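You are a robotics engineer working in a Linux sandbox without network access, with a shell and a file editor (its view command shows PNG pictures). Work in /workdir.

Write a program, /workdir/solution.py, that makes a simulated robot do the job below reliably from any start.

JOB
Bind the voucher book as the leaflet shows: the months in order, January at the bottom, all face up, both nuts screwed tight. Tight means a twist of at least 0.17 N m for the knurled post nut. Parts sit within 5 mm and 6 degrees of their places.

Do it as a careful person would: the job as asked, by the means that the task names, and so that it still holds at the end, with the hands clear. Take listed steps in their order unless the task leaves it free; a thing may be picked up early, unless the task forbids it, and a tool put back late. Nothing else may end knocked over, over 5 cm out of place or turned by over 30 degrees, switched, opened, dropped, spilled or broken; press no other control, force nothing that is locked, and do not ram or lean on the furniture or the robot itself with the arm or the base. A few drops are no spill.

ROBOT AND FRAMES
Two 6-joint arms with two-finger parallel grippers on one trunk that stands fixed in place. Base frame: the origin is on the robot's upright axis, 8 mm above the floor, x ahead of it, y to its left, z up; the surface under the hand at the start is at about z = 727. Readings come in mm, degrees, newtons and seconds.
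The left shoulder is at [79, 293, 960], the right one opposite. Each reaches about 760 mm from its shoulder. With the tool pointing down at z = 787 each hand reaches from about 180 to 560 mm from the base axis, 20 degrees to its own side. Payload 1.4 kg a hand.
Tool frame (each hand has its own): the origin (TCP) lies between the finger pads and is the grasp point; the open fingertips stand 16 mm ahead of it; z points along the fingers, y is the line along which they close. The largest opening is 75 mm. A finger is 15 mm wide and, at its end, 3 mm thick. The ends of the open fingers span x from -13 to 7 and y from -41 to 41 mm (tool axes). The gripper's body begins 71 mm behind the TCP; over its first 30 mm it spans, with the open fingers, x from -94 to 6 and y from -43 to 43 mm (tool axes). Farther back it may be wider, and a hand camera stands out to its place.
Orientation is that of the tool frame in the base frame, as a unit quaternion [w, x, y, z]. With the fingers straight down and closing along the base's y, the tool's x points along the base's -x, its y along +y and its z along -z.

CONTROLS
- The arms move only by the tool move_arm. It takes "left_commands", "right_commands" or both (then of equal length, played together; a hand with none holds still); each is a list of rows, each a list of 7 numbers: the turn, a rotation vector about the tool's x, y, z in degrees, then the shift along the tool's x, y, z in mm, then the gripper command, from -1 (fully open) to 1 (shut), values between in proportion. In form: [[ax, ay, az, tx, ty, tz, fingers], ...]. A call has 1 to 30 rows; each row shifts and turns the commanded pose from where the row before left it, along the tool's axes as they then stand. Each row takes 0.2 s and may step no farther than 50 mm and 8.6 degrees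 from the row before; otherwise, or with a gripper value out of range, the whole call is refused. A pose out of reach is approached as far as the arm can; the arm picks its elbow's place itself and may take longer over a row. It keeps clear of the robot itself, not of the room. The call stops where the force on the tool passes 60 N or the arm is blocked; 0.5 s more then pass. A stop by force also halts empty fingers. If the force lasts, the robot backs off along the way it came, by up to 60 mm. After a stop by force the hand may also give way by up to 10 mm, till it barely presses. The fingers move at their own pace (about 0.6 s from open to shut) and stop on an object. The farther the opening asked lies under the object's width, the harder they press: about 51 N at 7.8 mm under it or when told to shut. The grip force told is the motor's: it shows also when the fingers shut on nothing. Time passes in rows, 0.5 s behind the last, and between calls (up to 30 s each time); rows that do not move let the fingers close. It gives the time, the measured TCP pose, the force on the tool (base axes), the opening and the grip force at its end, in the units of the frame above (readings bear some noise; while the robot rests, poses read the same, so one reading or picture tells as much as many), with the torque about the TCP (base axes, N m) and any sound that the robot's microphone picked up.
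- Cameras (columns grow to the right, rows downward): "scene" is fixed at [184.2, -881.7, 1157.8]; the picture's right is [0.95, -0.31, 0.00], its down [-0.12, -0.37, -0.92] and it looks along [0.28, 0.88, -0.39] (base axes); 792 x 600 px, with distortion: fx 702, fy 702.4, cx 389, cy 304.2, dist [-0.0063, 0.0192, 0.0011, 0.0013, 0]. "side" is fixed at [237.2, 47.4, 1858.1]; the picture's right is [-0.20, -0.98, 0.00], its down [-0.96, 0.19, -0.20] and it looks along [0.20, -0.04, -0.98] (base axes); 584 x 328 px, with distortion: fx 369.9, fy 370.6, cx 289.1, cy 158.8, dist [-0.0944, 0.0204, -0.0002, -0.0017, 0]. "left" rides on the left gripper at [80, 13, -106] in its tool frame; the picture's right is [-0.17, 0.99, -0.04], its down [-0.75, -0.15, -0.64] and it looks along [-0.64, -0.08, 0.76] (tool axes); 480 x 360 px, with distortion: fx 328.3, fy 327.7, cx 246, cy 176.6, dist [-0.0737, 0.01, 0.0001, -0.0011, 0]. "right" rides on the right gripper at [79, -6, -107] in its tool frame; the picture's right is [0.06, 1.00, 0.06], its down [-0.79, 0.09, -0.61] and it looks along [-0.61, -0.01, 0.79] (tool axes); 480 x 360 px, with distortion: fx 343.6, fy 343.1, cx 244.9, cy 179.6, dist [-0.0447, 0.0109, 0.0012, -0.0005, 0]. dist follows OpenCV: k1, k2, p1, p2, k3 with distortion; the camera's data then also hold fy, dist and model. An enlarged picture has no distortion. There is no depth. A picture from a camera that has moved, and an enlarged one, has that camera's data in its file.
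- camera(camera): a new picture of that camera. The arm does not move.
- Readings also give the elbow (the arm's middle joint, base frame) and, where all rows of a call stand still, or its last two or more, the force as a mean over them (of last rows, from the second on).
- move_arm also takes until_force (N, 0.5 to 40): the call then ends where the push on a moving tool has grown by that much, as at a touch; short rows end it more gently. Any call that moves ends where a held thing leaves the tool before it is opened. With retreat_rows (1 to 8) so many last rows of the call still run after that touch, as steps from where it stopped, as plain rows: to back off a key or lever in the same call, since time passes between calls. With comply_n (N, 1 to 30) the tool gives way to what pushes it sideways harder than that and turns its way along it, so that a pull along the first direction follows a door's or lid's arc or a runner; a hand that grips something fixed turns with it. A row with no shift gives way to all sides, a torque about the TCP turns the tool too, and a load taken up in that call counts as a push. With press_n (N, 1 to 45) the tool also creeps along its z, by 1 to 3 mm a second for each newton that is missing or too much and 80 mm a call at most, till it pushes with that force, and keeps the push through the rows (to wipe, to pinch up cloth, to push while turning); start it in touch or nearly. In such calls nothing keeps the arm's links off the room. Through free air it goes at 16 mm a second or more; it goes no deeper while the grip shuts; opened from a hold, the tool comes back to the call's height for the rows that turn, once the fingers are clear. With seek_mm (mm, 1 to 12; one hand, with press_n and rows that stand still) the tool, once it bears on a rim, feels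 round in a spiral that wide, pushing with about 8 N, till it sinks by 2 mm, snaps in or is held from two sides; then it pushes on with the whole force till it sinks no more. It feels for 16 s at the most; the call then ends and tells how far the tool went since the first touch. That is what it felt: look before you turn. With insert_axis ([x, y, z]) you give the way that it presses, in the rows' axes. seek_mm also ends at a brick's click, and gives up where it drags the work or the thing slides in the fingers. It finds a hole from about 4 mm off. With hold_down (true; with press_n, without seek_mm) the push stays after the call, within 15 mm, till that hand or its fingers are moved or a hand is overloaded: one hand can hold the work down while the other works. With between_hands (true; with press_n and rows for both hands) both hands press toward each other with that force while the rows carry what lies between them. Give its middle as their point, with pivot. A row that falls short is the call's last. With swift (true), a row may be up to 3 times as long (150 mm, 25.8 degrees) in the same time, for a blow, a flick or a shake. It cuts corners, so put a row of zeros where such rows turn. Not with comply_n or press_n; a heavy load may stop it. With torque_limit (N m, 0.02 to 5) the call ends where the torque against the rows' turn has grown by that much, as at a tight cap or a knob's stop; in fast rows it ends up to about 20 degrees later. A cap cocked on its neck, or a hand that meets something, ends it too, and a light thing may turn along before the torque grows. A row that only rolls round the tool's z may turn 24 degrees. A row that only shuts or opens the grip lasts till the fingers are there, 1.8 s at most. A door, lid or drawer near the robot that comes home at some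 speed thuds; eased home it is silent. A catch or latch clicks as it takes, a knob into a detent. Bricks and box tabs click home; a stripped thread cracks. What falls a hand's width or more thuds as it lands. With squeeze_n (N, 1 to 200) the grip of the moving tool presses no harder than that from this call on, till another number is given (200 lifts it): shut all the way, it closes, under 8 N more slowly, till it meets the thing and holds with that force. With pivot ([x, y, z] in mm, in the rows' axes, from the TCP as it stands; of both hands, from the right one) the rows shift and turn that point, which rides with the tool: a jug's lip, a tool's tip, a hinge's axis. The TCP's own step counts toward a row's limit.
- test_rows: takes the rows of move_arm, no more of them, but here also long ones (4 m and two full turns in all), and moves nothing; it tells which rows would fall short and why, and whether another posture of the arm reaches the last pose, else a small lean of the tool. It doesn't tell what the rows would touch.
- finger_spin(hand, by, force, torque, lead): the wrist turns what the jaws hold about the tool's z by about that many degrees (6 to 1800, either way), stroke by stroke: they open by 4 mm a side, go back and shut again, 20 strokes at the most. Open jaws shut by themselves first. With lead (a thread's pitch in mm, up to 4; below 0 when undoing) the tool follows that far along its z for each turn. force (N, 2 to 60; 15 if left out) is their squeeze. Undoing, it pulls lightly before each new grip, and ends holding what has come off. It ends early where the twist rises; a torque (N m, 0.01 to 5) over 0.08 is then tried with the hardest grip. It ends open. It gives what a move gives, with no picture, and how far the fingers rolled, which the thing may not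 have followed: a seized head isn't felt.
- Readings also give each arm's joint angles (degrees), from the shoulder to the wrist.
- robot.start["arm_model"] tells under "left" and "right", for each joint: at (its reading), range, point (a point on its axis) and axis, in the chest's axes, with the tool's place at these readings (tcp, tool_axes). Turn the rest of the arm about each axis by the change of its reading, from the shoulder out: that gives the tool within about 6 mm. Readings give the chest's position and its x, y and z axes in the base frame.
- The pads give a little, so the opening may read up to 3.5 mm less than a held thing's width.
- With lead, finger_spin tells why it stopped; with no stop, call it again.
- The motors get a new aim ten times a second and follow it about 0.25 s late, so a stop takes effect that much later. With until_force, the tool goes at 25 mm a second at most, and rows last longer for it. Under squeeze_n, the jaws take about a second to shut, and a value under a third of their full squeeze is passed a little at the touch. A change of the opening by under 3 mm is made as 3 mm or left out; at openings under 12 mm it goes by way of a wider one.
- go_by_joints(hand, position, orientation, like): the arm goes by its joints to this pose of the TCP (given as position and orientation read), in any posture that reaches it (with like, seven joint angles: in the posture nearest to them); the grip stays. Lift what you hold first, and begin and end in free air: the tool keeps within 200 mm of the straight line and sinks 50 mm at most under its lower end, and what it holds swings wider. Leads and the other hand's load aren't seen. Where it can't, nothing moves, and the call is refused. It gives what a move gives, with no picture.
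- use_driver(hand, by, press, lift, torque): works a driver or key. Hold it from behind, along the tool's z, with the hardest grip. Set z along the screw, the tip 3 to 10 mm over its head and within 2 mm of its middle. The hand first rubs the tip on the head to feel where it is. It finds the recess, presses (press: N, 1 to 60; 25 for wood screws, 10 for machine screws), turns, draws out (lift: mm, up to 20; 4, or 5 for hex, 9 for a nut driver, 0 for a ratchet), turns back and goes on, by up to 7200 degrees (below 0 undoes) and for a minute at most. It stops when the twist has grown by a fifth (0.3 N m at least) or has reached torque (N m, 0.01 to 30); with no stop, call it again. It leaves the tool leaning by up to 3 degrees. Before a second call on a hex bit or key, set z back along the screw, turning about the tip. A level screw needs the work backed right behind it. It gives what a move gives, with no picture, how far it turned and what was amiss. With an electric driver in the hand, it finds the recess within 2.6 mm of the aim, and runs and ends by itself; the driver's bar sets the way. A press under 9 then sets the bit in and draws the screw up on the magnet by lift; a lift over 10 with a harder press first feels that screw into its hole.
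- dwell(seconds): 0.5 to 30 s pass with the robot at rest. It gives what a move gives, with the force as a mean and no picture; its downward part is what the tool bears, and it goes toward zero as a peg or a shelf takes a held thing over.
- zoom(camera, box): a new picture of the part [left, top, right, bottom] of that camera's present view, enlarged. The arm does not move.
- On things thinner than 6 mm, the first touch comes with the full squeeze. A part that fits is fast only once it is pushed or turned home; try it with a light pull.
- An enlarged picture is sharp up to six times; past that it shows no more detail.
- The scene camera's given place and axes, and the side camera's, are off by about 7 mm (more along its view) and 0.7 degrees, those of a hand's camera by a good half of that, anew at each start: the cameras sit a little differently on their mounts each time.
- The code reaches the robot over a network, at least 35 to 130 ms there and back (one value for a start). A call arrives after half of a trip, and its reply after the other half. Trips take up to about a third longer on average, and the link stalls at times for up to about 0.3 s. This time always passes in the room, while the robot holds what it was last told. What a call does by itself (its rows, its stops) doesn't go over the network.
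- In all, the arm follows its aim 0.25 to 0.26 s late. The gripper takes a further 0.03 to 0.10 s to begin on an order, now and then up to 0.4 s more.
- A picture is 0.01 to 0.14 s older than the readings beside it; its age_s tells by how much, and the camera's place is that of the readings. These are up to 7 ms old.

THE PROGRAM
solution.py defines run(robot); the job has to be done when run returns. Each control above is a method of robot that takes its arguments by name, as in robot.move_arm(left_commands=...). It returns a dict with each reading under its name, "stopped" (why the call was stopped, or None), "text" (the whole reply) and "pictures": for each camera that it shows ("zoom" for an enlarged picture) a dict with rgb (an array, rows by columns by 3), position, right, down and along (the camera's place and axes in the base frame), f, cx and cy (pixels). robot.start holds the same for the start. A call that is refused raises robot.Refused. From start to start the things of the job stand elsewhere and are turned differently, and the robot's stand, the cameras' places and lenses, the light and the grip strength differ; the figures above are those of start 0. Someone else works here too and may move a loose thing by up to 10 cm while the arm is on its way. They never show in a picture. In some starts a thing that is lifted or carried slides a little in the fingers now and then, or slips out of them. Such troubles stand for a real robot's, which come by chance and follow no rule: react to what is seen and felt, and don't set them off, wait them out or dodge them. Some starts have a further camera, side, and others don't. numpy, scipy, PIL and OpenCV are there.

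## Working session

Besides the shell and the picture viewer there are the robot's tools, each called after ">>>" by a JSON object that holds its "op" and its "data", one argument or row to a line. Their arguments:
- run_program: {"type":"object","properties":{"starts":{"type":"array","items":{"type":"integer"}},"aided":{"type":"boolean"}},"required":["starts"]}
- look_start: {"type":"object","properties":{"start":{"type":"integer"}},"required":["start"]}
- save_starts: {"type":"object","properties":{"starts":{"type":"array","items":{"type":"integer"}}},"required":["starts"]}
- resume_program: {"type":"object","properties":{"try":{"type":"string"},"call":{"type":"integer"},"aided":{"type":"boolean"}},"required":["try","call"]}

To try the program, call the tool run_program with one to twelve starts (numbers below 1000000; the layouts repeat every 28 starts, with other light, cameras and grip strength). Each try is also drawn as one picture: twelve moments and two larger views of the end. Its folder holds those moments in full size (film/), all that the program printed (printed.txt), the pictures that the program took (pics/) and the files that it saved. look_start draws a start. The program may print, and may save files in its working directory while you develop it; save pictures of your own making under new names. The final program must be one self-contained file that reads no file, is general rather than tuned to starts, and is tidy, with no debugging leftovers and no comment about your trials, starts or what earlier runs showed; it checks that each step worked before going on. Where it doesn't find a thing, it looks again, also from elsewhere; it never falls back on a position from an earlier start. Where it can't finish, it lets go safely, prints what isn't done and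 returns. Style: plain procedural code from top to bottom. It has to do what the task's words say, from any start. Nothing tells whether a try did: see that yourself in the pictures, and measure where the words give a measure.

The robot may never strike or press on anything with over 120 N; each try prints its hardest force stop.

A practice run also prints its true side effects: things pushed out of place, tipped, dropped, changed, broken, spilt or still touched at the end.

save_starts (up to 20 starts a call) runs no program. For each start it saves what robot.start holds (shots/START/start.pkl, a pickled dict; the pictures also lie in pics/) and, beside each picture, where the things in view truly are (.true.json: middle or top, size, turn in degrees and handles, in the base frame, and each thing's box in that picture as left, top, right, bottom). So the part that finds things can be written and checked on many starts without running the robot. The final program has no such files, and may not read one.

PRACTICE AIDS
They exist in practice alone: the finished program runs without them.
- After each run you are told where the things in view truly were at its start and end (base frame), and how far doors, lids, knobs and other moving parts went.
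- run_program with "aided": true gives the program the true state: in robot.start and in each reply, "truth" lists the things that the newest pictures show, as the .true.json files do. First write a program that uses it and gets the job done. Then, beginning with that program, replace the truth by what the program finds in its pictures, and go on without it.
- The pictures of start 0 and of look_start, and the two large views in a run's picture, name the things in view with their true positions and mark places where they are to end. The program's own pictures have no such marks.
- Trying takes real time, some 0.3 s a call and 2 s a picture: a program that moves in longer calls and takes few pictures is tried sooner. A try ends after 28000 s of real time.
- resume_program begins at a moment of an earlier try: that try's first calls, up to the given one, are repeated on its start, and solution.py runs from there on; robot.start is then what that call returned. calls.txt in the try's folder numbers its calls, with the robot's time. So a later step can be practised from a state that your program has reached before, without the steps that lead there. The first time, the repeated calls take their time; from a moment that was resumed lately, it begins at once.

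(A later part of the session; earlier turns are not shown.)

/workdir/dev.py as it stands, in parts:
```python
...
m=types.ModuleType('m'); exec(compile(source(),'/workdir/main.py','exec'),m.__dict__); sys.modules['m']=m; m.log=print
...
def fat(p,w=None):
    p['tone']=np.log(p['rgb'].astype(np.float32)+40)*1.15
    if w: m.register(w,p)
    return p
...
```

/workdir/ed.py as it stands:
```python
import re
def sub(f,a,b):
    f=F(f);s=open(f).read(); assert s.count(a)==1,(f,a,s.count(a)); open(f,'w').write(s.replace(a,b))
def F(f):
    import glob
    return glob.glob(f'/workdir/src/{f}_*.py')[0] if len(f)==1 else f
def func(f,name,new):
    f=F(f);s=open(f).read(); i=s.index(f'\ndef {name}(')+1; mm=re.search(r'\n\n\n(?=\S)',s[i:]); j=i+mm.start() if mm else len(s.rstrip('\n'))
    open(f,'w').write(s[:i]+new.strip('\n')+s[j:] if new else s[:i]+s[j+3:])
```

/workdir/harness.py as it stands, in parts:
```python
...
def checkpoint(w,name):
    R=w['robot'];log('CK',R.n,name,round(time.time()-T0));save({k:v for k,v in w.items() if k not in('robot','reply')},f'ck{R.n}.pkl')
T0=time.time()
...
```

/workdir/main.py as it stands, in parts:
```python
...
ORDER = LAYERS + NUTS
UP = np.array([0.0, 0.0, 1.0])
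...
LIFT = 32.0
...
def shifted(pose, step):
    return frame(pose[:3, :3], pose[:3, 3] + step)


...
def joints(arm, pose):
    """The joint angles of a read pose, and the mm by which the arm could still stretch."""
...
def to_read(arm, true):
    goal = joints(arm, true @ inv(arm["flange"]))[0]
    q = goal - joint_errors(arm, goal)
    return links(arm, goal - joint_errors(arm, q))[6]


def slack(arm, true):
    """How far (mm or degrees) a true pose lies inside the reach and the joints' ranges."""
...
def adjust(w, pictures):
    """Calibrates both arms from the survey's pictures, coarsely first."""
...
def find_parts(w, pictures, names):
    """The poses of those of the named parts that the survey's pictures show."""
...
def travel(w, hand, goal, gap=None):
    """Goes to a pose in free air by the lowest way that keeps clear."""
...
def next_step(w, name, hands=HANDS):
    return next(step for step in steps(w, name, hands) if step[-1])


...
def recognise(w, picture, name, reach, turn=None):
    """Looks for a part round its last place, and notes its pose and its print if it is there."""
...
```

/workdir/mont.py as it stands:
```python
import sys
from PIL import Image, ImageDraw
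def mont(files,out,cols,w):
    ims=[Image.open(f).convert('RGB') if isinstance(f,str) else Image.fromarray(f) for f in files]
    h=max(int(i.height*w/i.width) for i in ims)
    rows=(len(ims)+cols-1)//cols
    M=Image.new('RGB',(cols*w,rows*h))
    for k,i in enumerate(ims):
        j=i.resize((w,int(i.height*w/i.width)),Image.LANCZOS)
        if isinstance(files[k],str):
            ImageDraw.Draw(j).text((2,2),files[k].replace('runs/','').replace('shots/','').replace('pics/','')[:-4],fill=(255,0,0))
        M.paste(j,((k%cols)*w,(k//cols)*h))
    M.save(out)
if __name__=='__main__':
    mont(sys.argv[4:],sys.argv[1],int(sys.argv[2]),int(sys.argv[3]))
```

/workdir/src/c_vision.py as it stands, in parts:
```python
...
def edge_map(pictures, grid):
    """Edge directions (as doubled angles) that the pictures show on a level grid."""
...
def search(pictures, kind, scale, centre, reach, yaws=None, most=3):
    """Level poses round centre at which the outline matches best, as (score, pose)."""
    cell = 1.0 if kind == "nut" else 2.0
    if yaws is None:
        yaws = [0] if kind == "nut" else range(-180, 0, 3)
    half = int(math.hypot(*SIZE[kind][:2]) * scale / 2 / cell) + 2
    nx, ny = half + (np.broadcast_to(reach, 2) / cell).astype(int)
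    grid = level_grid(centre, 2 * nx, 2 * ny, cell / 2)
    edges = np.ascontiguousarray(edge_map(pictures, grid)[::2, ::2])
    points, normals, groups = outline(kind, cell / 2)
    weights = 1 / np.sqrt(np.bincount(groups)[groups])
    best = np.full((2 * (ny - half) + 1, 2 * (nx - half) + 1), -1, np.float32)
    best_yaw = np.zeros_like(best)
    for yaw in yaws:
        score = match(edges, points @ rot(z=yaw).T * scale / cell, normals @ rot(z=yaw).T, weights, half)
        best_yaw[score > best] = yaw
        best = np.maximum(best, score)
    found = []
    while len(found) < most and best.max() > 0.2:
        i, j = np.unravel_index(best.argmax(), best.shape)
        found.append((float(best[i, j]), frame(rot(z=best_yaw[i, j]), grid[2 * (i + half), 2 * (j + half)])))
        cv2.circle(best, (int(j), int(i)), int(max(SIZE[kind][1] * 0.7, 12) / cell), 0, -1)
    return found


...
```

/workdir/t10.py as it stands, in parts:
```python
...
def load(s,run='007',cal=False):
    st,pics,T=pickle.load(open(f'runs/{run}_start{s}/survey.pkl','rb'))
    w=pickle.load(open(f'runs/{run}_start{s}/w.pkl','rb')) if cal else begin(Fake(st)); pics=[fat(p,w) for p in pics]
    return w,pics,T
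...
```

View /workdir/v/a.jpg

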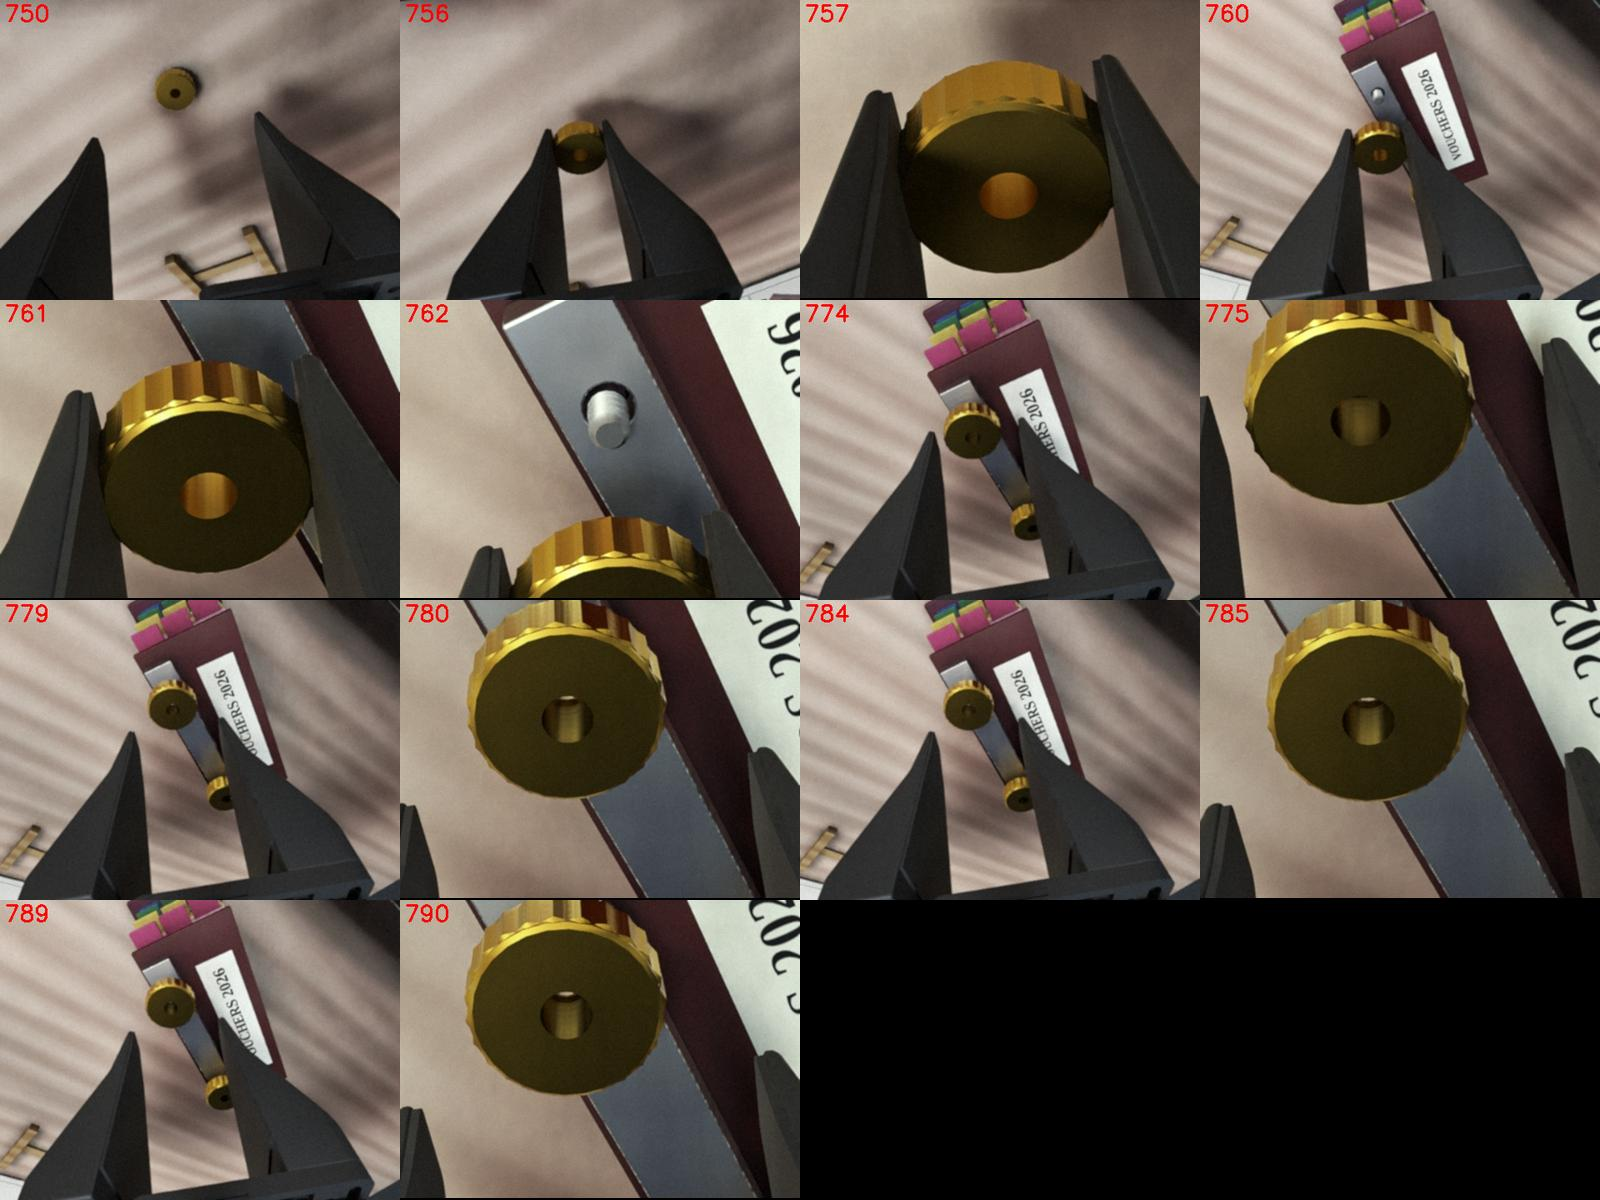

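```bash
cd /workdir && ./P 043_start6 1008-1030 4 400; cp v/a.jpg v/b.jpg; ./L 043_start6 | sed -n '/^TIP .0.8/,/^CK 1026/p';  ./P 043_start8 980-990,1006-1024,1080-1090 5 320; ./L 043_start8 | sed -n '/^CK 1080/,/^CK 1090/p'; ./L 043_start8 | sed -n '/#944/,/^CK 961/p'
```

```text
CK 1080 ('first nut',) 4961
 #1081 t=1825.1 l n=8 p=[348.9, 68.3, 911.0] F=[1.6, -2.5, 0.6]  gap=40.6 grip=0.1 
NUT 0.33 [-0.96 1.09 -3.19] [-1.9 0.68 29.65]
MISHAP the nut isn't between the fingers
 #1084 t=1826.2 l n=1 p=[349.2, 68.8, 919.9] F=[-1.7, -0.4, -1.1]  gap=40.6 grip=0.1 
 #1085 t=1827.0 r n=1 p=[280.0, -416.9, 965.1] F=[-0.61, 0.23, 0.08]  gap=32.0 grip=0.0 
CK 1085 ('first nut',) 4965
 #1086 t=1827.8 l n=1 p=[349.4, 68.3, 913.1] F=[0.6, 1.0, 0.8]  gap=40.6 grip=0.1 
NUT 0.36 [-4.44 3.53 -4.07] [-1.47 5.76 32.93]
MISHAP the nut isn't between the fingers
 #1089 t=1828.9 l n=1 p=[349.8, 68.5, 919.7] F=[0.1, -0.6, -1.2]  gap=40.6 grip=0.0 
 #1090 t=1829.7 r n=1 p=[280.0, -416.9, 965.1] F=[0.32, -0.02, 0.18]  gap=32.0 grip=0.0 
CK 1090 ('first nut',) 4968
 #944 t=1625.0 l n=10 {'swift': True, 'squeeze_n': 25, 'torque_limit': 0.12} p=[345.3, 63.8, 888.0] F=[3.5, -2.0, 2.8]  gap=25.0 grip=25.1 
 #945 t=1627.8 l n=10 {'swift': True} p=[346.1, 71.6, 889.6] F=[2.3, -1.3, 0.3]  gap=41.0 grip=0.1 
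NUT 0.94 [ 0.28 -0.15 -0.55] [-1.39 -4.9 5.62]
GAP -0.4
 #948 t=1629.9 l n=10 {'swift': True, 'squeeze_n': 25, 'torque_limit': 0.12} p=[349.0, 67.0, 888.3] F=[2.7, -0.9, 3.0]  gap=25.0 grip=25.2 stopped in row 4 (left hand): the torque grew by the amount asked; the commanded 
 #949 t=1631.4 l n=3 {'swift': True} p=[348.3, 70.0, 889.3] F=[2.1, -2.4, -0.1]  gap=41.0 grip=0.0 
NUT 0.89 [ 0.17 -1.23 -0.13] [ 0.22 -2.82 5.31]
 #952 t=1633.2 l n=5 p=[351.2, 69.4, 887.4] F=[-3.2, 2.0, -0.6]  gap=41.0 grip=0.1 
 #953 t=1634.6 l n=3 {'squeeze_n': 200} p=[351.5, 68.2, 887.8] F=[2.03, -1.11, 0.95]  gap=25.0 grip=50.4 
 #954 t=1635.4 l n=1 p=[351.8, 68.4, 886.6] F=[2.6, -1.4, 10.3]  gap=25.0 grip=51.2 
 #955 t=1636.2 l n=1 p=[351.5, 68.0, 885.6] F=[3.1, -1.3, 14.8]  gap=25.0 grip=51.1 
 #956 t=1637.0 l n=1 p=[351.6, 68.2, 884.9] F=[3.2, -0.6, 20.5]  gap=25.0 grip=50.4 
 #957 t=1637.8 l n=1 p=[351.5, 67.6, 884.2] F=[3.2, 0.2, 20.4]  gap=25.0 grip=51.2 
 #958 t=1638.6 l n=1 p=[351.3, 66.8, 883.8] F=[1.0, 3.0, 19.2]  gap=25.0 grip=51.1 
 #959 t=1639.3 l n=1 p=[350.7, 66.2, 883.0] F=[3.3, -0.6, 19.1]  gap=25.0 grip=51.0 
TWIST 0.49 21
 #960 t=1640.6 l n=3 p=[349.6, 67.1, 884.3] F=[0.91, -0.6, -1.56]  gap=41.0 grip=0.1 
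 #961 t=1641.5 l n=2 p=[348.0, 68.4, 916.7] F=[0.2, 0.6, -1.2]  gap=41.0 grip=0.1 
CK 961 ('second nut',) 3160
```

View /workdir/v/b.jpg

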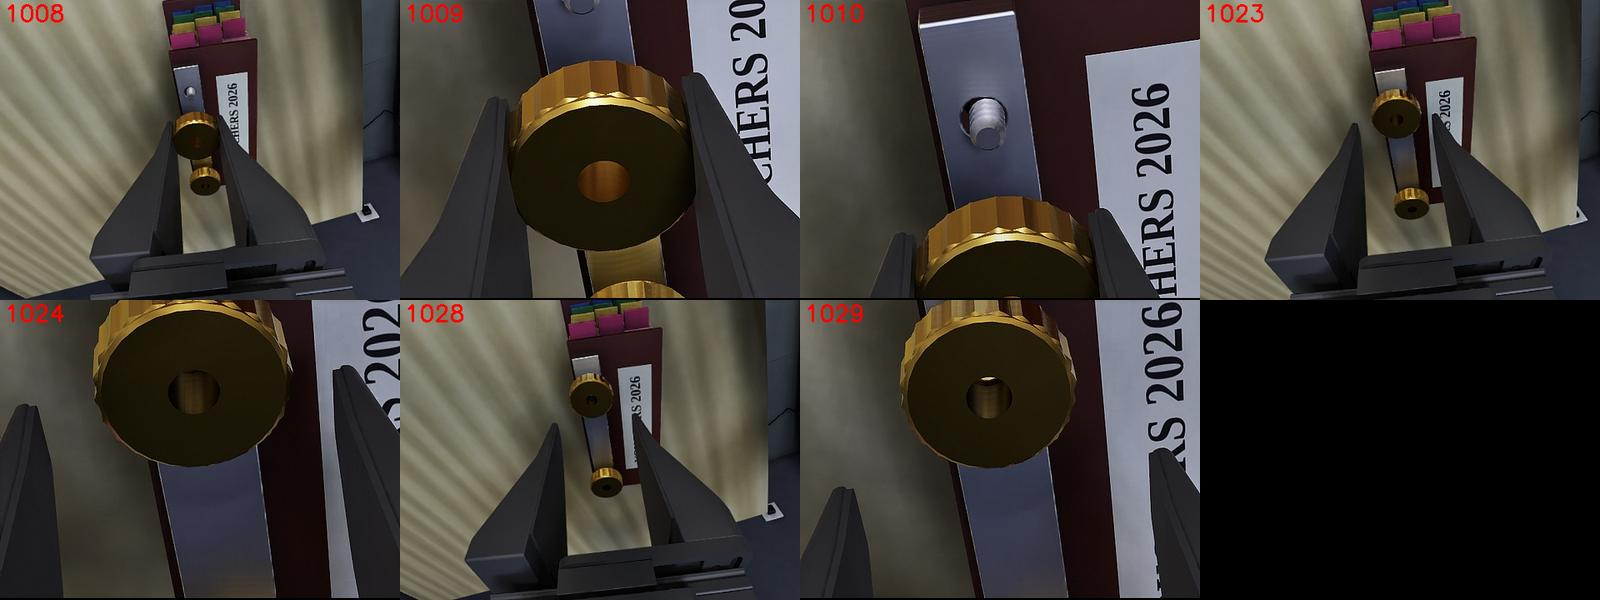

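View /workdir/v/a.jpg

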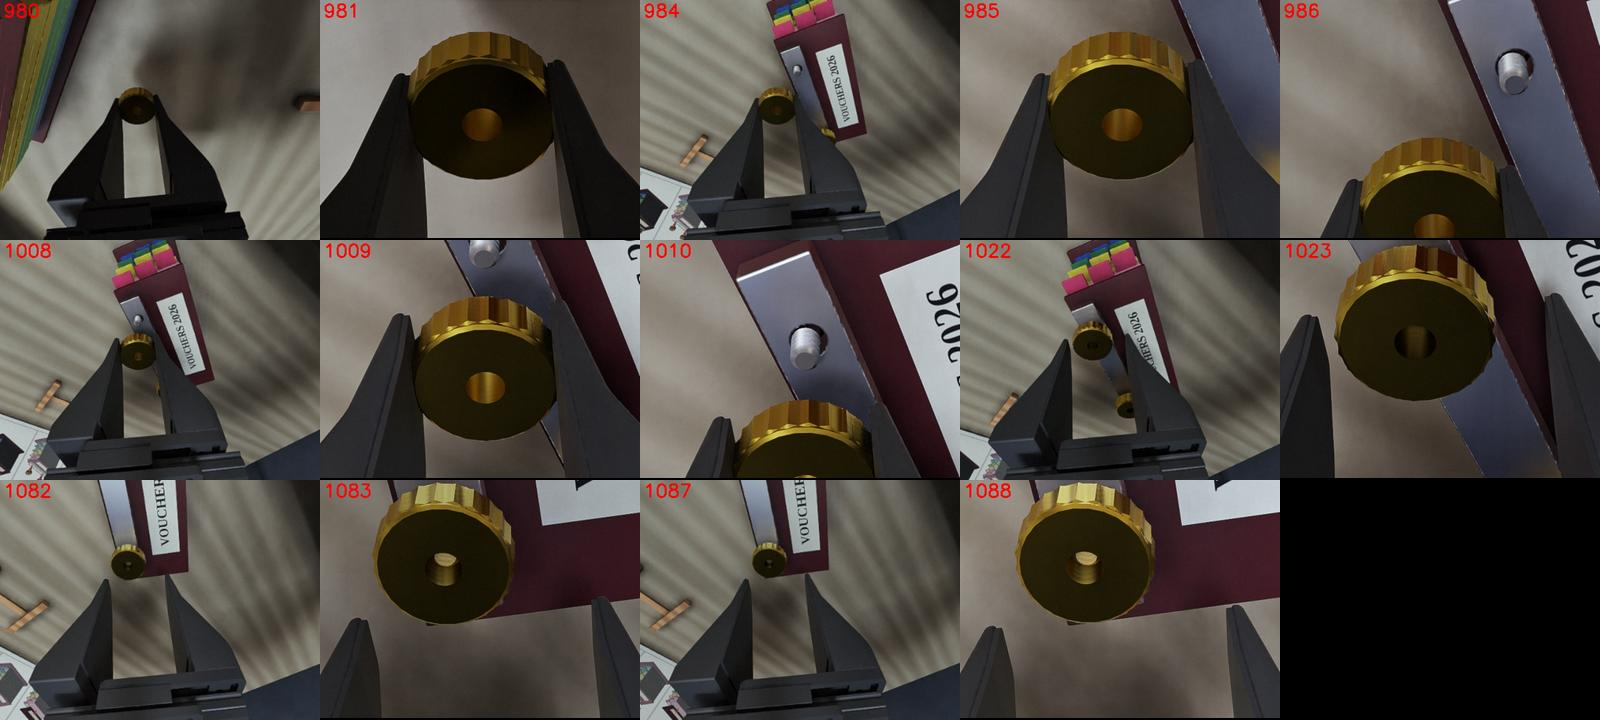

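```bash
cd /workdir && cat > t49.py <<'E'
from dev import *
from m import *
import resource
def mem(): return resource.getrusage(resource.RUSAGE_SELF).ru_maxrss//1024
d='runs/043_start8'
w=pickle.load(open(f'{d}/ck0.pkl','rb'))
fs=sorted((int(os.path.basename(f)[:-4]) for f in glob.glob(d+'/p/*.pkl')))[:34]
print(mem())
pics=[fat(pickle.load(open(f'{d}/p/{n}.pkl','rb')),w) for n in fs]
print(mem());t=time.time()
adjust(w,pics);print(mem(),time.time()-t)
P=find_parts(w,pics,("back",)+ORDER);print(mem(),time.time()-t,len(P))
for n in P: print(n,P[n][:3,3])
E
python t49.py; for s in 1 2 4 5 6 8; do echo == $s; ./S 043_start$s | grep -E -B2 "^TWIST" | grep -v -E "^NUT|^--" | cut -c1-60;  ./S 043_start$s | grep -B4 TWIST | grep GAP; ./S 043_start$s | grep -E "MISHAP|BOOK|AGAIN" | uniq -c; done
```

```text
94
212
29 [738.17 105.18   0.45   2.43]
44 [737.46 105.32   0.53   4.38]
67 [736.28 105.28   0.48   2.23]
264 97.92122983932495
month costs [-0.56 -0.52 -0.34  0.33  0.35  0.21  0.42  1.24  1.19  1.5   1.71  1.63] 12
842 169.2162857055664 17
back [468.83  41.4  741.71]
cover [576.89  37.04 752.93]
March [ 302.12 -316.74  745.51]
January [ 519.95 -146.55  744.73]
July [ 382.58 -148.13  744.42]
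December [ 627.15 -124.02  744.43]
October [ 473.91 -362.52  743.66]
May [ 638.61 -325.56  742.3 ]
June [328.56 413.87 748.06]
April [502.37 225.38 746.14]
September [358.74 236.52 746.15]
November [487.27 437.32 750.02]
August [631.85 232.35 742.98]
February [723.66 398.48 738.23]
bar [643.92  39.41 748.28]
first nut [411.76 -51.41 751.92]
second nut [360.46  29.54 754.16]
== 1
 #855 t=1452.5 move_arm l n=10 {'swift': True, 'squeeze_n': 
TWIST 0.46 35
 #946 t=1592.9 move_arm l n=10 {'swift': True, 'squeeze_n': 
TWIST 0.54 14
TWIST 0.47 28
GAP -0.5
GAP 0.1
      1 GRIP AGAIN 55.7 6.6
      1 GRIP AGAIN 55.7 3.6
      1 GRIP AGAIN 55.7 4.0
== 2
 #737 t=1282.5 move_arm l n=10 {'swift': True, 'squeeze_n': 
TWIST 0.52 14
GAP -0.7
      1 GRIP AGAIN 56.1 7.5
      1 GRIP AGAIN 56.1 4.2
     18 MISHAP the nut isn't between the fingers
== 4
 #840 t=1384.0 move_arm l n=10 {'swift': True, 'squeeze_n': 
TWIST 0.59 49
 #919 t=1499.5 move_arm l n=10 {'swift': True, 'squeeze_n': 
TWIST 0.53 84
TWIST 0.52 21
GAP -2.3
GAP -1.5
      1 GRIP AGAIN 55.9 6.8
      1 MISHAP stopped in row 8 (left hand): the held thing left the tool; the commanded pose is now the measured one
      1 GRIP AGAIN 56.1 3.3
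      1 MISHAP stopped in row 5 (left hand): the held thing left the tool; the commanded pose is now the measured one
      1 MISHAP stopped in row 3 (left hand): the held thing left the tool; the commanded pose is now the measured one
      1 MISHAP the fingers missed bar
== 5
 #895 t=1510.3 move_arm l n=10 {'swift': True, 'squeeze_n': 
TWIST 0.97 21
 #984 t=1642.9 move_arm l n=10 {'swift': True, 'squeeze_n': 
TWIST 0.62 14
TWIST 0.68 7
GAP -1.1
GAP -0.2
      2 MISHAP the fingers missed back
      1 GRIP AGAIN 56.3 3.3
      1 GRIP AGAIN 56.3 6.3
      1 MISHAP stopped in row 3 (left hand): the held thing left the tool; the commanded pose is now the measured one
      1 GRIP AGAIN 56.3 7.5
== 6
 #982 t=1689.7 move_arm l n=10 {'swift': True, 'squeeze_n': 
TWIST 0.47 28
GAP -3.2
      1 GRIP AGAIN 56.0 3.9
      1 MISHAP stopped in row 8 (left hand): the held thing left the tool; the commanded pose is now the measured one
      1 MISHAP stopped in row 3 (right hand): the held thing left the tool; the commanded pose is now the measured one
      1 GRIP AGAIN 56.0 5.9
      1 GRIP AGAIN 54.1 2.6
      1 GRIP AGAIN 56.0 4.4
     18 MISHAP the nut isn't between the fingers
== 8
 #948 t=1629.9 move_arm l n=10 {'swift': True, 'squeeze_n': 
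TWIST 0.49 21
 #1068 t=1811.1 move_arm l n=10 {'swift': True, 'squeeze_n':
TWIST 0.5 14
GAP -0.4
GAP 3.0
      1 MISHAP January slipped
      1 GRIP AGAIN 55.7 5.4
      1 GRIP AGAIN 54.4 0.4
      1 MISHAP the fingers missed August
      1 GRIP AGAIN 54.7 8.0
      1 MISHAP stopped in row 3 (right hand): the held thing left the tool; the commanded pose is now the measured one
      1 MISHAP stopped in row 8 (left hand): the held thing left the tool; the commanded pose is now the measured one
      1 GRIP AGAIN 53.5 4.9
      1 BOOK 0.99 [-0.64 0.13 -0.15 -0.34 -1.57 -1.87]
      1 GRIP AGAIN 53.8 4.3
      1 BOOK 0.99 [-0.47 -0. 0.07 0.31 0.99 -1.07]
      1 GRIP AGAIN 55.7 6.0
      1 BOOK 0.99 [-0.07 -0.4 -18.95 -8.2 -1.58 -2.57]
      5 MISHAP the nut isn't between the fingers
```

```bash
cd /workdir && python - <<'E'
from ed import *
sub('c','''    edges = np.ascontiguousarray(edge_map(pictures, grid)[::2, ::2])
''','''    edges = np.concatenate([edge_map(pictures, grid[max(0, row - 16):row + 272])[min(row, 16):][:256:2, ::2]
                            for row in range(0, len(grid), 256)])
''')
E
python t49.py | head -12; ./L 043_start5 | sed -n '/^CK 72/,/January/p' | head -60; ./P 043_start5 73-110 4 400
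```

```text
94
212
29 [738.17 105.18   0.45   2.43]
44 [737.46 105.32   0.53   4.38]
67 [736.28 105.28   0.48   2.23]
245 87.14001369476318
month costs [-0.56 -0.52 -0.34  0.33  0.35  0.21  0.42  1.24  1.19  1.5   1.71  1.63] 12
396 135.40964102745056 17
back [468.83  41.4  741.71]
cover [576.89  37.04 752.93]
March [ 302.12 -316.74  745.51]
January [ 519.95 -146.55  744.73]
CK 72 ([{'position': array([ 338.3, 501.2, 1066. ]), 'right': array([ 1. , 0.05, -0.07]), 'down': array([ 0.08, -0.89, 0.46]), 'along': array([-0.04, -0.46, -0.89]), 'f': 334.7, 'cx': 245.3, 'cy': 187.4, 'fy': 334.5, 'di
 [170, 151, 138],
 [169, 149, 137],
 ...,
 [141, 109, 96],
 [139, 109, 96],
 [138, 108, 95]],

 [[175, 157, 143],
 [173, 154, 140],
 [171, 150, 137],
 ...,
 [139, 108, 95],
 [138, 108, 95],
 [137, 109, 95]],

 [[175, 157, 144],
 [176, 157, 142],
 [173, 153, 140],
 ...,
 [141, 110, 96],
 [140, 110, 96],
 [136, 108, 94]],

 ...,

 [[ 65, 65, 71],
 [ 62, 62, 68],
 [ 59, 61, 67],
 ...,
 [211, 188, 174],
 [233, 208, 193],
 [236, 209, 194]],

 [[ 62, 62, 69],
 [ 58, 59, 64],
 [ 58, 61, 65],
 ...,
 [232, 206, 190],
 [237, 210, 193],
 [235, 207, 190]],

 [[ 59, 61, 68],
 [ 59, 61, 67],
 [ 60, 62, 66],
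 ...,
 [233, 208, 189],
 [236, 209, 192],
 [236, 209, 193]]], shape=(360, 480, 3), dtype=uint8), 'hand': 'left', 'gap': 75.0, 'read': array([[ -0.09, 1. , -0.01, 340.57],
 [ 0.96, 0.09, 0.25, 447.76],
 [ 0.25, 0.01, -0.97, 942.03],
 [ 0. , 0. , 0. , 1. ]]), 'tone': array([[[6.17, 6.08, 5.98],
 [6.15, 6.04, 5.96],
 [6.14, 6.03, 5.95],
 ...,
 [5.98, 5.75, 5.65],
 [5.97, 5.75, 5.65],
 [5.96, 5.75, 5.64]],

 [[6.18, 6.08, 5.99],
```

View /workdir/v/a.jpg

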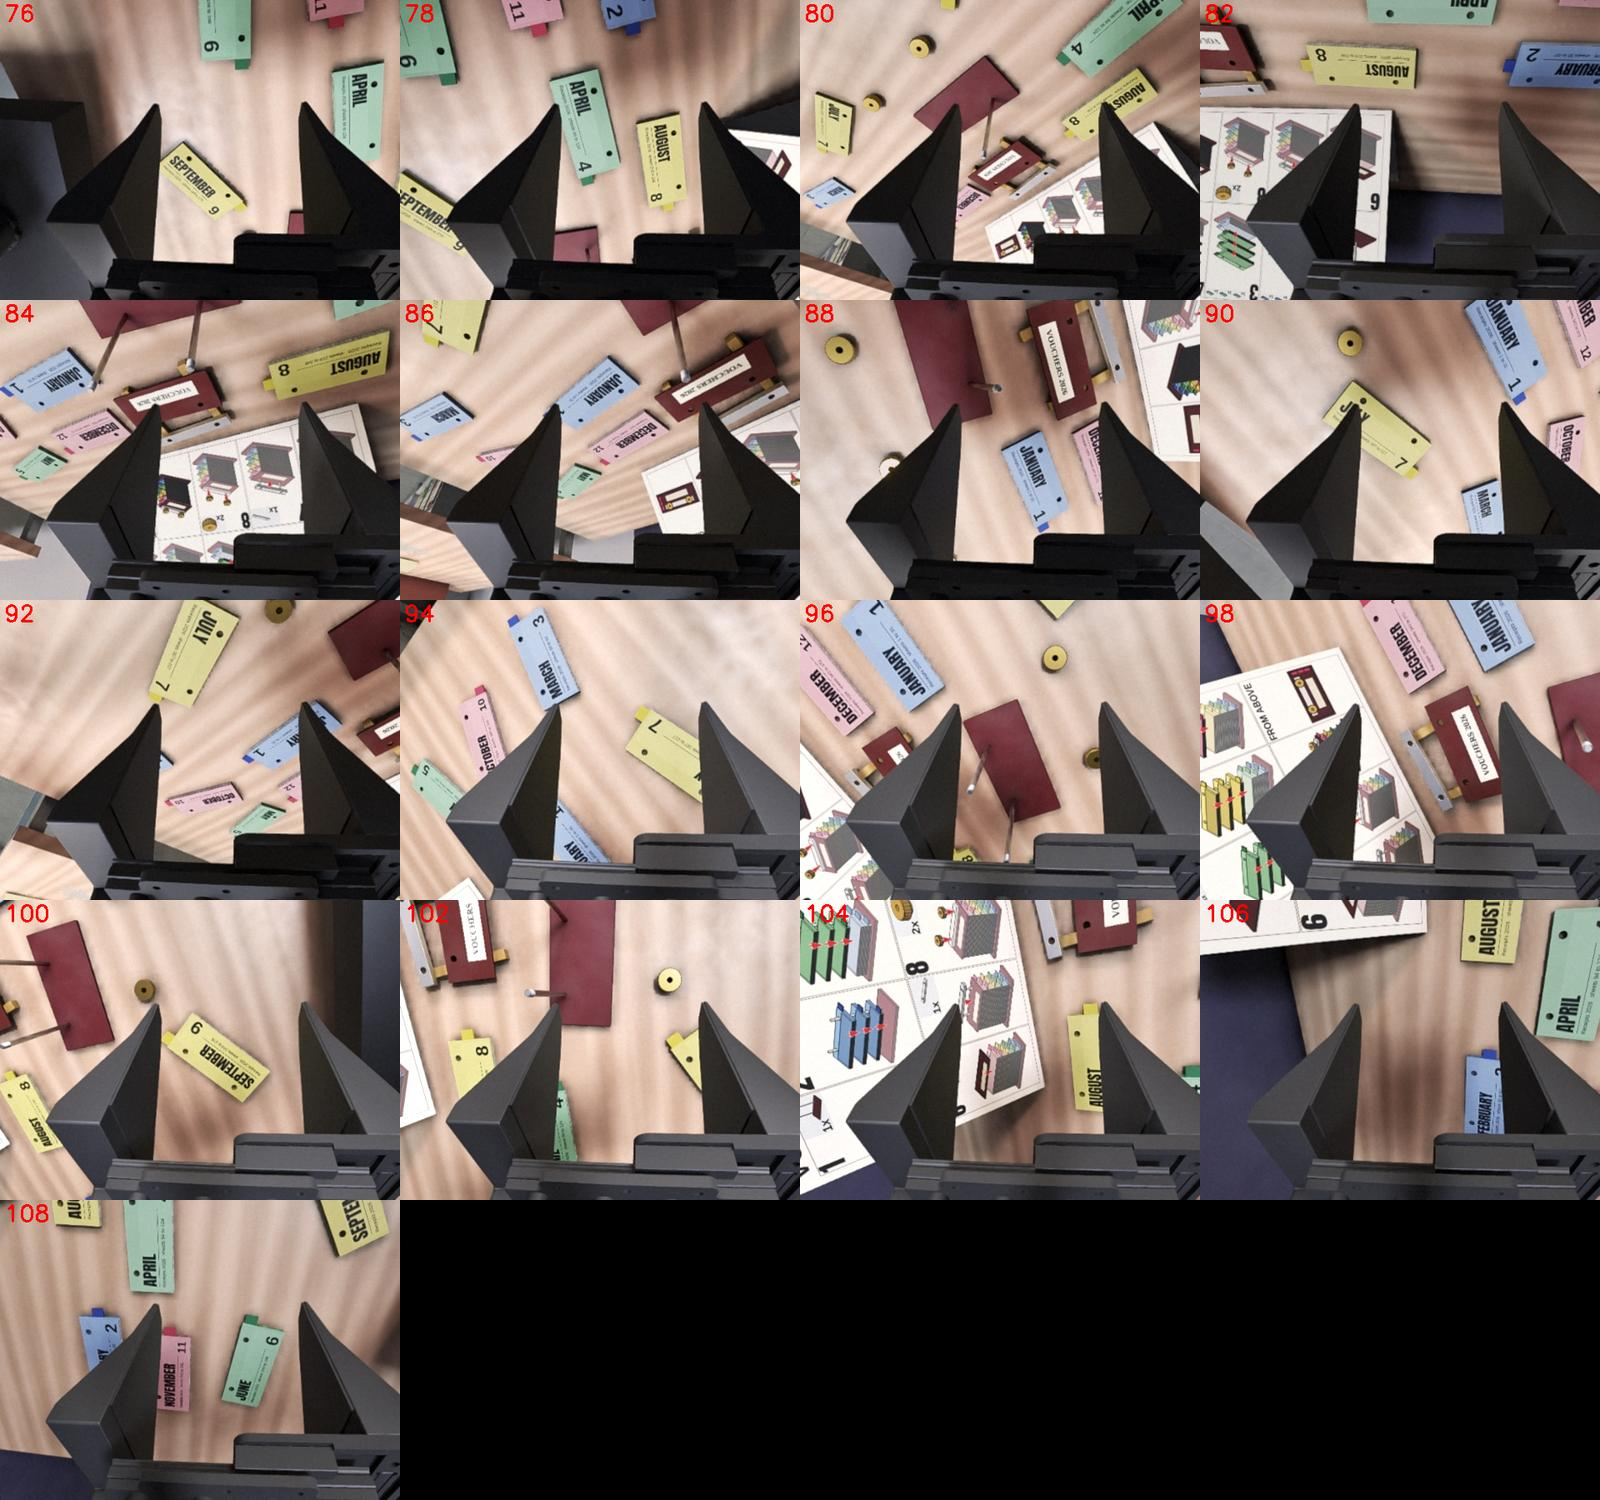

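```bash
cd /workdir && sed -i "s/log('CK',R.n,name,round/log('CK',R.n,str(name)[:22].replace(chr(10),''),round/" harness.py; grep -c "concatenate(\[edge_map" src/c_vision.py; grep -E "^month|^[0-9]+ \[" runs/043_start5/log.txt; ./L 043_start5 | sed -n "/^CK.*'back'/,/January/p" | head -60; for s in 1 2 4 6 8; do grep -E "^month" runs/043_start$s/log.txt; done
```

```text
1
21 [739.85  98.61   0.42   1.78]
29 [742.26  98.     0.39   1.8 ]
45 [741.84  97.76   0.48   1.6 ]
month costs [ 0.01 -0.15  0.17 -0.03  0.1   0.07  0.37  0.31  0.77  0.46  1.03  0.86] 12
41 [741.66  98.35   0.44   1.65]
50 [741.34  98.08   0.39   1.95]
87 [742.65  97.73   0.44   1.62]
month costs [-0.06 -0.05 -0.17 -0.08  0.1   0.25  0.1   0.47  0.16  0.3   0.46  0.91] 12
CK 144 ('back',) 965
 #145 t=244.1 r n=14 p=[265.5, -411.2, 973.6] F=[2.5, -0.5, 0.5]  gap=75.0 grip=0.1 
 #146 t=250.0 l n=24 p=[486.8, 188.8, 857.1] F=[-3.8, 2.4, 0.7]  gap=75.0 grip=0.2 
SEEN back 0.95 [-0. 0. -0.04 -0.15 -0.4 1.87]
SEEN second nut 0.79 [ 0. 0. 0. -0.61 0.77 2.19]
STEP back carry left
 #148 t=253.2 l n=30 p=[430.1, 205.9, 963.1] F=[1.2, 0.1, -1.2]  gap=36.0 grip=0.0 {'left hand out of reach, approached as far as the arm can': 'row 9 (row 9: joint 4 at its end (1 is at the shoulder); short by 15.0 mm a
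 #149 t=254.4 l n=3 p=[431.7, 253.8, 942.5] F=[4.1, -0.8, -0.7]  gap=36.0 grip=0.0 
 #150 t=256.8 l n=9 p=[436.8, 261.2, 872.6] F=[1.9, -1.4, -0.3]  gap=36.0 grip=0.1 
 #151 t=258.8 l n=7 p=[457.7, 248.2, 839.3] F=[0.9, 0.1, 1.0]  gap=36.0 grip=0.1 
 #152 t=260.3 l n=3 {'squeeze_n': 200} p=[458.2, 249.3, 838.6] F=[0.4, 0.18, 0.86]  gap=0.0 grip=43.6 
GRIP back left 0.0 43.6 [-21.93 10.24 6.68] -0.5
MISHAP the fingers missed back
 #153 t=261.9 l n=5 p=[466.9, 235.3, 920.2] F=[-0.6, 0.7, -1.9]  gap=0.0 grip=44.1 
 #154 t=262.7 r n=1 p=[265.6, -411.0, 973.6] F=[1.71, -1.16, 0.55]  gap=75.0 grip=0.2 
CK 154 ('back',) 994
 #155 t=268.0 l n=19 p=[463.1, 194.0, 864.9] F=[3.0, -2.3, 2.3]  gap=75.0 grip=0.0 
SEEN back 0.96 [ 0. -0. -0.22 2.32 -1.47 -0.81]
STEP back carry left
 #157 t=270.7 l n=30 p=[406.3, 210.6, 969.6] F=[3.6, -2.0, 0.0]  gap=36.0 grip=0.1 {'left hand out of reach, approached as far as the arm can': 'row 7 (row 7: joint 4 at its end (1 is at the shoulder); short by 10.0 mm a
 #158 t=271.9 l n=3 p=[416.0, 260.5, 954.3] F=[3.1, -1.9, 0.0]  gap=36.0 grip=0.1 
 #159 t=274.7 l n=11 p=[423.1, 267.7, 871.0] F=[3.5, -1.5, 0.0]  gap=36.0 grip=0.1 
 #160 t=276.8 l n=8 p=[446.3, 245.1, 835.0] F=[-2.4, 0.3, 0.3]  gap=36.0 grip=0.0 
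 #161 t=278.2 l n=3 {'squeeze_n': 200} p=[446.4, 245.6, 834.7] F=[0.0, -0.31, -0.01]  gap=0.0 grip=44.2 
GRIP back left 0.0 44.2 [-32.61 8.73 3.6 ] -0.5
MISHAP the fingers missed back
 #162 t=279.8 l n=5 p=[457.8, 229.1, 917.8] F=[-0.8, 1.2, -2.1]  gap=0.0 grip=43.6 
 #163 t=280.6 r n=1 p=[265.6, -411.0, 973.6] F=[1.7, -0.75, 0.23]  gap=75.0 grip=0.1 
CK 163 ('back',) 1006
 #164 t=285.8 l n=19 p=[454.5, 200.8, 880.1] F=[1.1, 0.6, 14.6]  gap=74.6 grip=0.0 
SEEN back 0.97 [ 0. -0. -0.85 0.73 -6. -3.22]
STEP back carry left
 #166 t=293.2 l n=30 p=[466.2, 227.7, 898.5] F=[0.2, -0.3, 2.2]  gap=36.5 grip=0.0 
 #167 t=294.4 l n=3 p=[455.0, 229.8, 843.5] F=[0.0, 0.2, 2.1]  gap=36.5 grip=0.1 
 #168 t=295.1 l n=1 p=[465.6, 230.3, 834.5] F=[-0.1, -0.5, 1.5]  gap=36.5 grip=0.0 
 #169 t=296.1 l n=2 p=[469.1, 232.2, 824.8] F=[0.5, -0.2, 1.6]  gap=36.5 grip=0.1 
 #170 t=297.5 l n=3 {'squeeze_n': 200} p=[469.8, 235.1, 824.2] F=[-1.72, 1.36, 1.36]  gap=5.0 grip=57.1 
GRIP back left 5.1 57.1 [-4.1 1.06 -3.17] -0.5
 #171 t=298.7 l n=3 p=[466.2, 235.2, 852.6] F=[-0.1, -0.2, -3.9]  gap=5.0 grip=57.2 
 #172 t=301.1 l n=9 p=[332.1, 144.5, 859.7] F=[1.9, -1.0, -2.1]  gap=5.0 grip=57.4 
 #173 t=302.4 l n=4 p=[335.7, 140.4, 830.2] F=[1.3, 0.2, -2.4]  gap=5.0 grip=56.9 
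 #174 t=304.0 l n=3 p=[337.1, 139.6, 830.4] F=[1.54, -0.82, -0.8]  gap=36.0 grip=0.1 
 #175 t=305.0 l n=2 p=[339.1, 139.7, 862.6] F=[0.9, -0.5, -1.9]  gap=36.0 grip=0.0 
 #176 t=308.4 l n=13 p=[289.3, 143.2, 913.3] F=[-2.8, 0.0, -0.4]  gap=75.0 grip=0.0 
SEEN back 0.97 [-0. -0. 0.64 3.03 6.99 1.07]
CK 177 ('January',) 1028
month costs [-0.47 -0.24 -0.15 -0.17 -0.23 -0.06 -0.25  0.04  0.08  0.07  0.41  0.58] 13
month costs [-0.32  0.21  0.23  0.25  0.26  0.37  0.6   0.55  0.79  0.72  1.02  0.85] 12
month costs [-0.52 -0.42 -0.36 -0.29 -0.2  -0.2   0.   -0.04  0.09 -0.01  0.07  0.22] 12
month costs [-0.18 -0.16 -0.13  0.12  0.17  0.14  0.56  0.18  0.09  0.44  0.85  0.66] 14
month costs [-0.56 -0.52 -0.34  0.33  0.35  0.21  0.42  1.24  1.19  1.5   1.71  1.63] 12
```

```bash
cd /workdir && grep -H "out of reach" runs/04[23]*/log.txt | sed 's/runs\///; s/\/log.txt//; s/F=.*approached as far as the arm can//; s/  */ /g' | cut -c1-330; grep -h -o "{'[a-z ]*':" runs/04[23]*/log.txt | sort | uniq -c
```

```text
042_start1: #148 t=249.9 move_arm l n=30 p=[200.5, 50.3, 825.6] ': "row 15 (row 15: the arm would meet the robot's body; short by 5.0 mm and 5.0 degrees)"}
042_start1: #149 t=250.7 move_arm l n=6 p=[200.5, 50.2, 825.6] ': "row 1 (row 1: the arm would meet the robot's body; short by 5.0 mm and 6.0 degrees)"}
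042_start3: #898 t=1475.5 move_arm l n=5 p=[255.6, 14.3, 866.6] ': "row 5 (row 5: the arm would meet the robot's body; short by 18.0 mm and 0.0 degrees)"}
043_start5: #148 t=253.2 move_arm l n=30 p=[430.1, 205.9, 963.1] ': 'row 9 (row 9: joint 4 at its end (1 is at the shoulder); short by 15.0 mm and 0.0 degrees)'}
043_start5: #157 t=270.7 move_arm l n=30 p=[406.3, 210.6, 969.6] ': 'row 7 (row 7: joint 4 at its end (1 is at the shoulder); short by 10.0 mm and 0.0 degrees)'}
   2536 {'camera':
     34 {'position':
    367 {'swift':
```

```bash
cd /workdir && cat > t50.py <<'E'
from dev import *
from m import *
d='runs/043_start5'
w=pickle.load(open(f'{d}/ck144.pkl','rb'))
p=fat(pickle.load(open(f'{d}/p/147.pkl','rb')),w)
w['reply']={'left_opening':75};arm=w['left'];arm['aim']=p['read']
recognise(w,p,'back',40,24)
deed,hand,part,plan=next_step(w,'back')
def fol(w,hand,poses,gap=None,**k):
    for q in poses: print(q[:3,3],joints(arm,to_read(arm,q)),round(slack(arm,q),1))
m.follow=fol;m.trim=lambda *a:0
print(joints(arm,arm['aim']),arm['usual_error'])
travel(w,'left',shifted(w['parts']['back']@plan[0],LIFT*UP),36)
st=pickle.load(open('shots/0/start.pkl','rb'));print(st['arm_model']['left']['range'])
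E
python t50.py; W=260 ./L 042_start3 | grep -B6 -A6 "#898"
```

```text
SEEN back 0.95 [-0.    0.   -0.04 -0.15 -0.4   1.87]
(array([-29.39,  31.46,  42.42,  92.08,  27.99,  61.47]), 34.94269625889547) [ 1.62  0.41  1.2  -0.33 -1.28  0.48]
[479.8  197.49 866.97] (array([-29.65,  33.96,  43.81,  93.33,  27.93,  61.18]), 37.244212727721106) 6.9
[473.41 198.44 881.32] (array([-29.92,  36.47,  45.2 ,  94.59,  27.86,  60.89]), 39.61634018455385) 5.7
[466.6  199.69 895.39] (array([-30.19,  38.97,  46.59,  95.85,  27.8 ,  60.6 ]), 42.05873966191177) 4.4
[459.37 201.23 909.14] (array([-30.46,  41.47,  47.98,  97.11,  27.73,  60.31]), 44.57105513833113) 3.2
[451.76 203.06 922.57] (array([-30.72,  43.96,  49.37,  98.37,  27.67,  60.02]), 47.1529201673913) 1.9
[443.77 205.2  935.65] (array([-30.99,  46.46,  50.77,  99.63,  27.6 ,  59.73]), 49.80395792714859) 0.7
[435.42 207.62 948.37] (array([-31.26,  48.96,  52.16, 100.88,  27.54,  59.44]), 52.523781271150256) -0.6
[426.73 210.33 960.71] (array([-31.53,  51.45,  53.55, 102.14,  27.48,  59.15]), 55.31199278099763) -1.9
[417.71 213.33 972.65] (array([-31.8 ,  53.95,  54.94, 103.4 ,  27.41,  58.86]), 58.16818482043226) -3.1
[418.58 216.68 969.91] (array([-30.55,  55.11,  56.22, 100.8 ,  26.08,  55.35]), 60.84612431310774) -0.5
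[419.7  219.67 967.27] (array([-29.3 ,  56.28,  57.49,  98.21,  24.75,  51.83]), 63.58043194554739) 2.0
[421.12 222.34 964.79] (array([-28.05,  57.45,  58.77,  95.61,  23.42,  48.31]), 66.37077075016708) 4.6
[422.84 224.71 962.51] (array([-26.8 ,  58.62,  60.04,  93.01,  22.09,  44.8 ]), 69.21679742988027) 7.2
[424.89 226.81 960.47] (array([-25.55,  59.78,  61.32,  90.41,  20.76,  41.28]), 72.11816240741962) 9.8
[427.29 228.67 958.71] (array([-24.3 ,  60.95,  62.6 ,  87.81,  19.43,  37.77]), 75.0745098703249) 12.3
[430.02 230.33 957.28] (array([-23.05,  62.12,  63.87,  85.21,  18.1 ,  34.25]), 78.08547781123775) 14.9
[433.09 231.83 956.21] (array([-21.79,  63.28,  65.15,  82.62,  16.76,  30.74]), 81.150698063211) 17.5
[436.5  233.21 955.55] (array([-20.54,  64.45,  66.42,  80.02,  15.43,  27.22]), 84.26979632980425) 20.1
[440.23 234.51 955.33] (array([-19.29,  65.62,  67.7 ,  77.42,  14.1 ,  23.71]), 87.44239220983485) 22.6
[444.26 235.78 955.58] (array([-18.04,  66.78,  68.97,  74.82,  12.76,  20.19]), 90.66809921671387) 25.2
[448.57 237.04 956.33] (array([-16.79,  67.95,  70.25,  72.22,  11.43,  16.67]), 93.94652479240699) 27.8
[453.11 238.35 957.62] (array([-15.54,  69.12,  71.53,  69.62,  10.09,  13.16]), 97.27727031612545) 30.3
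[457.86 239.74 959.46] (array([-14.29,  70.28,  72.8 ,  67.03,   8.76,   9.64]), 100.65993110795279) 32.9
[462.78 241.25 961.88] (array([-13.04,  71.45,  74.08,  64.43,   7.43,   6.13]), 104.09409642769054) 35.5
[467.81 242.9  964.87] (array([-11.79,  72.61,  75.35,  61.83,   6.09,   2.61]), 107.5793494692777) 38.1
[472.9  244.73 968.46] (array([-10.54,  73.78,  76.63,  59.24,   4.76,  -0.9 ]), 111.11526735122999) 40.6
[478.02 246.77 972.65] (array([-9.29, 74.94, 77.91, 56.64,  3.43, -4.42]), 114.70142110357915) 43.2
[480.96 246.37 954.13] (array([-9.29, 73.93, 80.83, 52.69,  3.43, -4.42]), 123.1006089045751) 47.2
[482.71 246.13 935.68] (array([-9.29, 72.91, 83.75, 48.74,  3.43, -4.42]), 131.75623868498099) 51.1
[483.27 246.06 917.38] (array([-9.29, 71.88, 86.67, 44.79,  3.43, -4.42]), 140.66275275540198) 53.3
[482.66 246.14 899.31] (array([-9.29, 70.86, 89.6 , 40.84,  3.43, -4.42]), 149.81441573806228) 50.4
[480.9  246.38 881.55] (array([-9.29, 69.83, 92.52, 36.88,  3.43, -4.42]), 159.20531683547267) 47.5
[478.02 246.77 864.19] (array([-9.29, 68.8 , 95.44, 32.93,  3.43, -4.42]), 168.82937219625597) 44.6
[[-148.0, 173.0], [-88.0, 118.0], [0.0, 0.0], [2.0, 175.0], [-88.0, 88.0], [2.0, 178.0], [-118.0, 118.0]]
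SEEN cover 0.74 [-31.25 -8.46 -0.59 25.94 -16.78 -89.19]
 #891 t=1456.5 l n=5 p=[307.5, -8.4, 910.0] F=[0.4, 0.4, 0.8]  gap=74.5 grip=0.1 
 #893 t=1461.1 l n=1 p=[306.7, -6.7, 910.1] F=[2.2, -1.1, -0.2]  gap=74.5 grip=0.0 
 #895 t=1466.1 l n=5 p=[259.3, 75.7, 909.7] F=[2.5, -1.3, -0.3]  gap=74.5 grip=0.1 
SEEN cover 0.75 [ -14.44 18.97 -176.05 -24.31 -5.22 4.06]
 #897 t=1474.0 l n=30 p=[257.6, 31.0, 889.8] F=[-0.1, -0.5, -0.1]  gap=74.5 grip=0.0 
 #898 t=1475.5 l n=5 p=[255.6, 14.3, 866.6] F=[0.1, 1.0, 3.7]  gap=74.5 grip=0.1 {'left hand out of reach, approached as far as the arm can': "row 5 (row 5: the arm would meet the robot's body; short by 18.0 mm and 0.0 degrees)"}
SEEN cover 0.75 [ 3.28 -0.09 0.1 -33.3 -11.46 -2.92]
MISHAP cover wasn't where it had been
 #900 t=1477.0 l n=2 p=[256.6, 15.0, 901.5] F=[0.1, 0.0, -2.2]  gap=74.5 grip=0.0 
 #901 t=1477.8 r n=1 p=[268.0, -413.9, 958.1] F=[1.32, -0.54, -0.04]  gap=70.5 grip=0.1 
CK 901 ('cover',) 1764
 #902 t=1484.4 l n=30 p=[287.3, -0.6, 898.1] F=[-2.4, -0.1, -0.5]  gap=74.5 grip=0.0 
```

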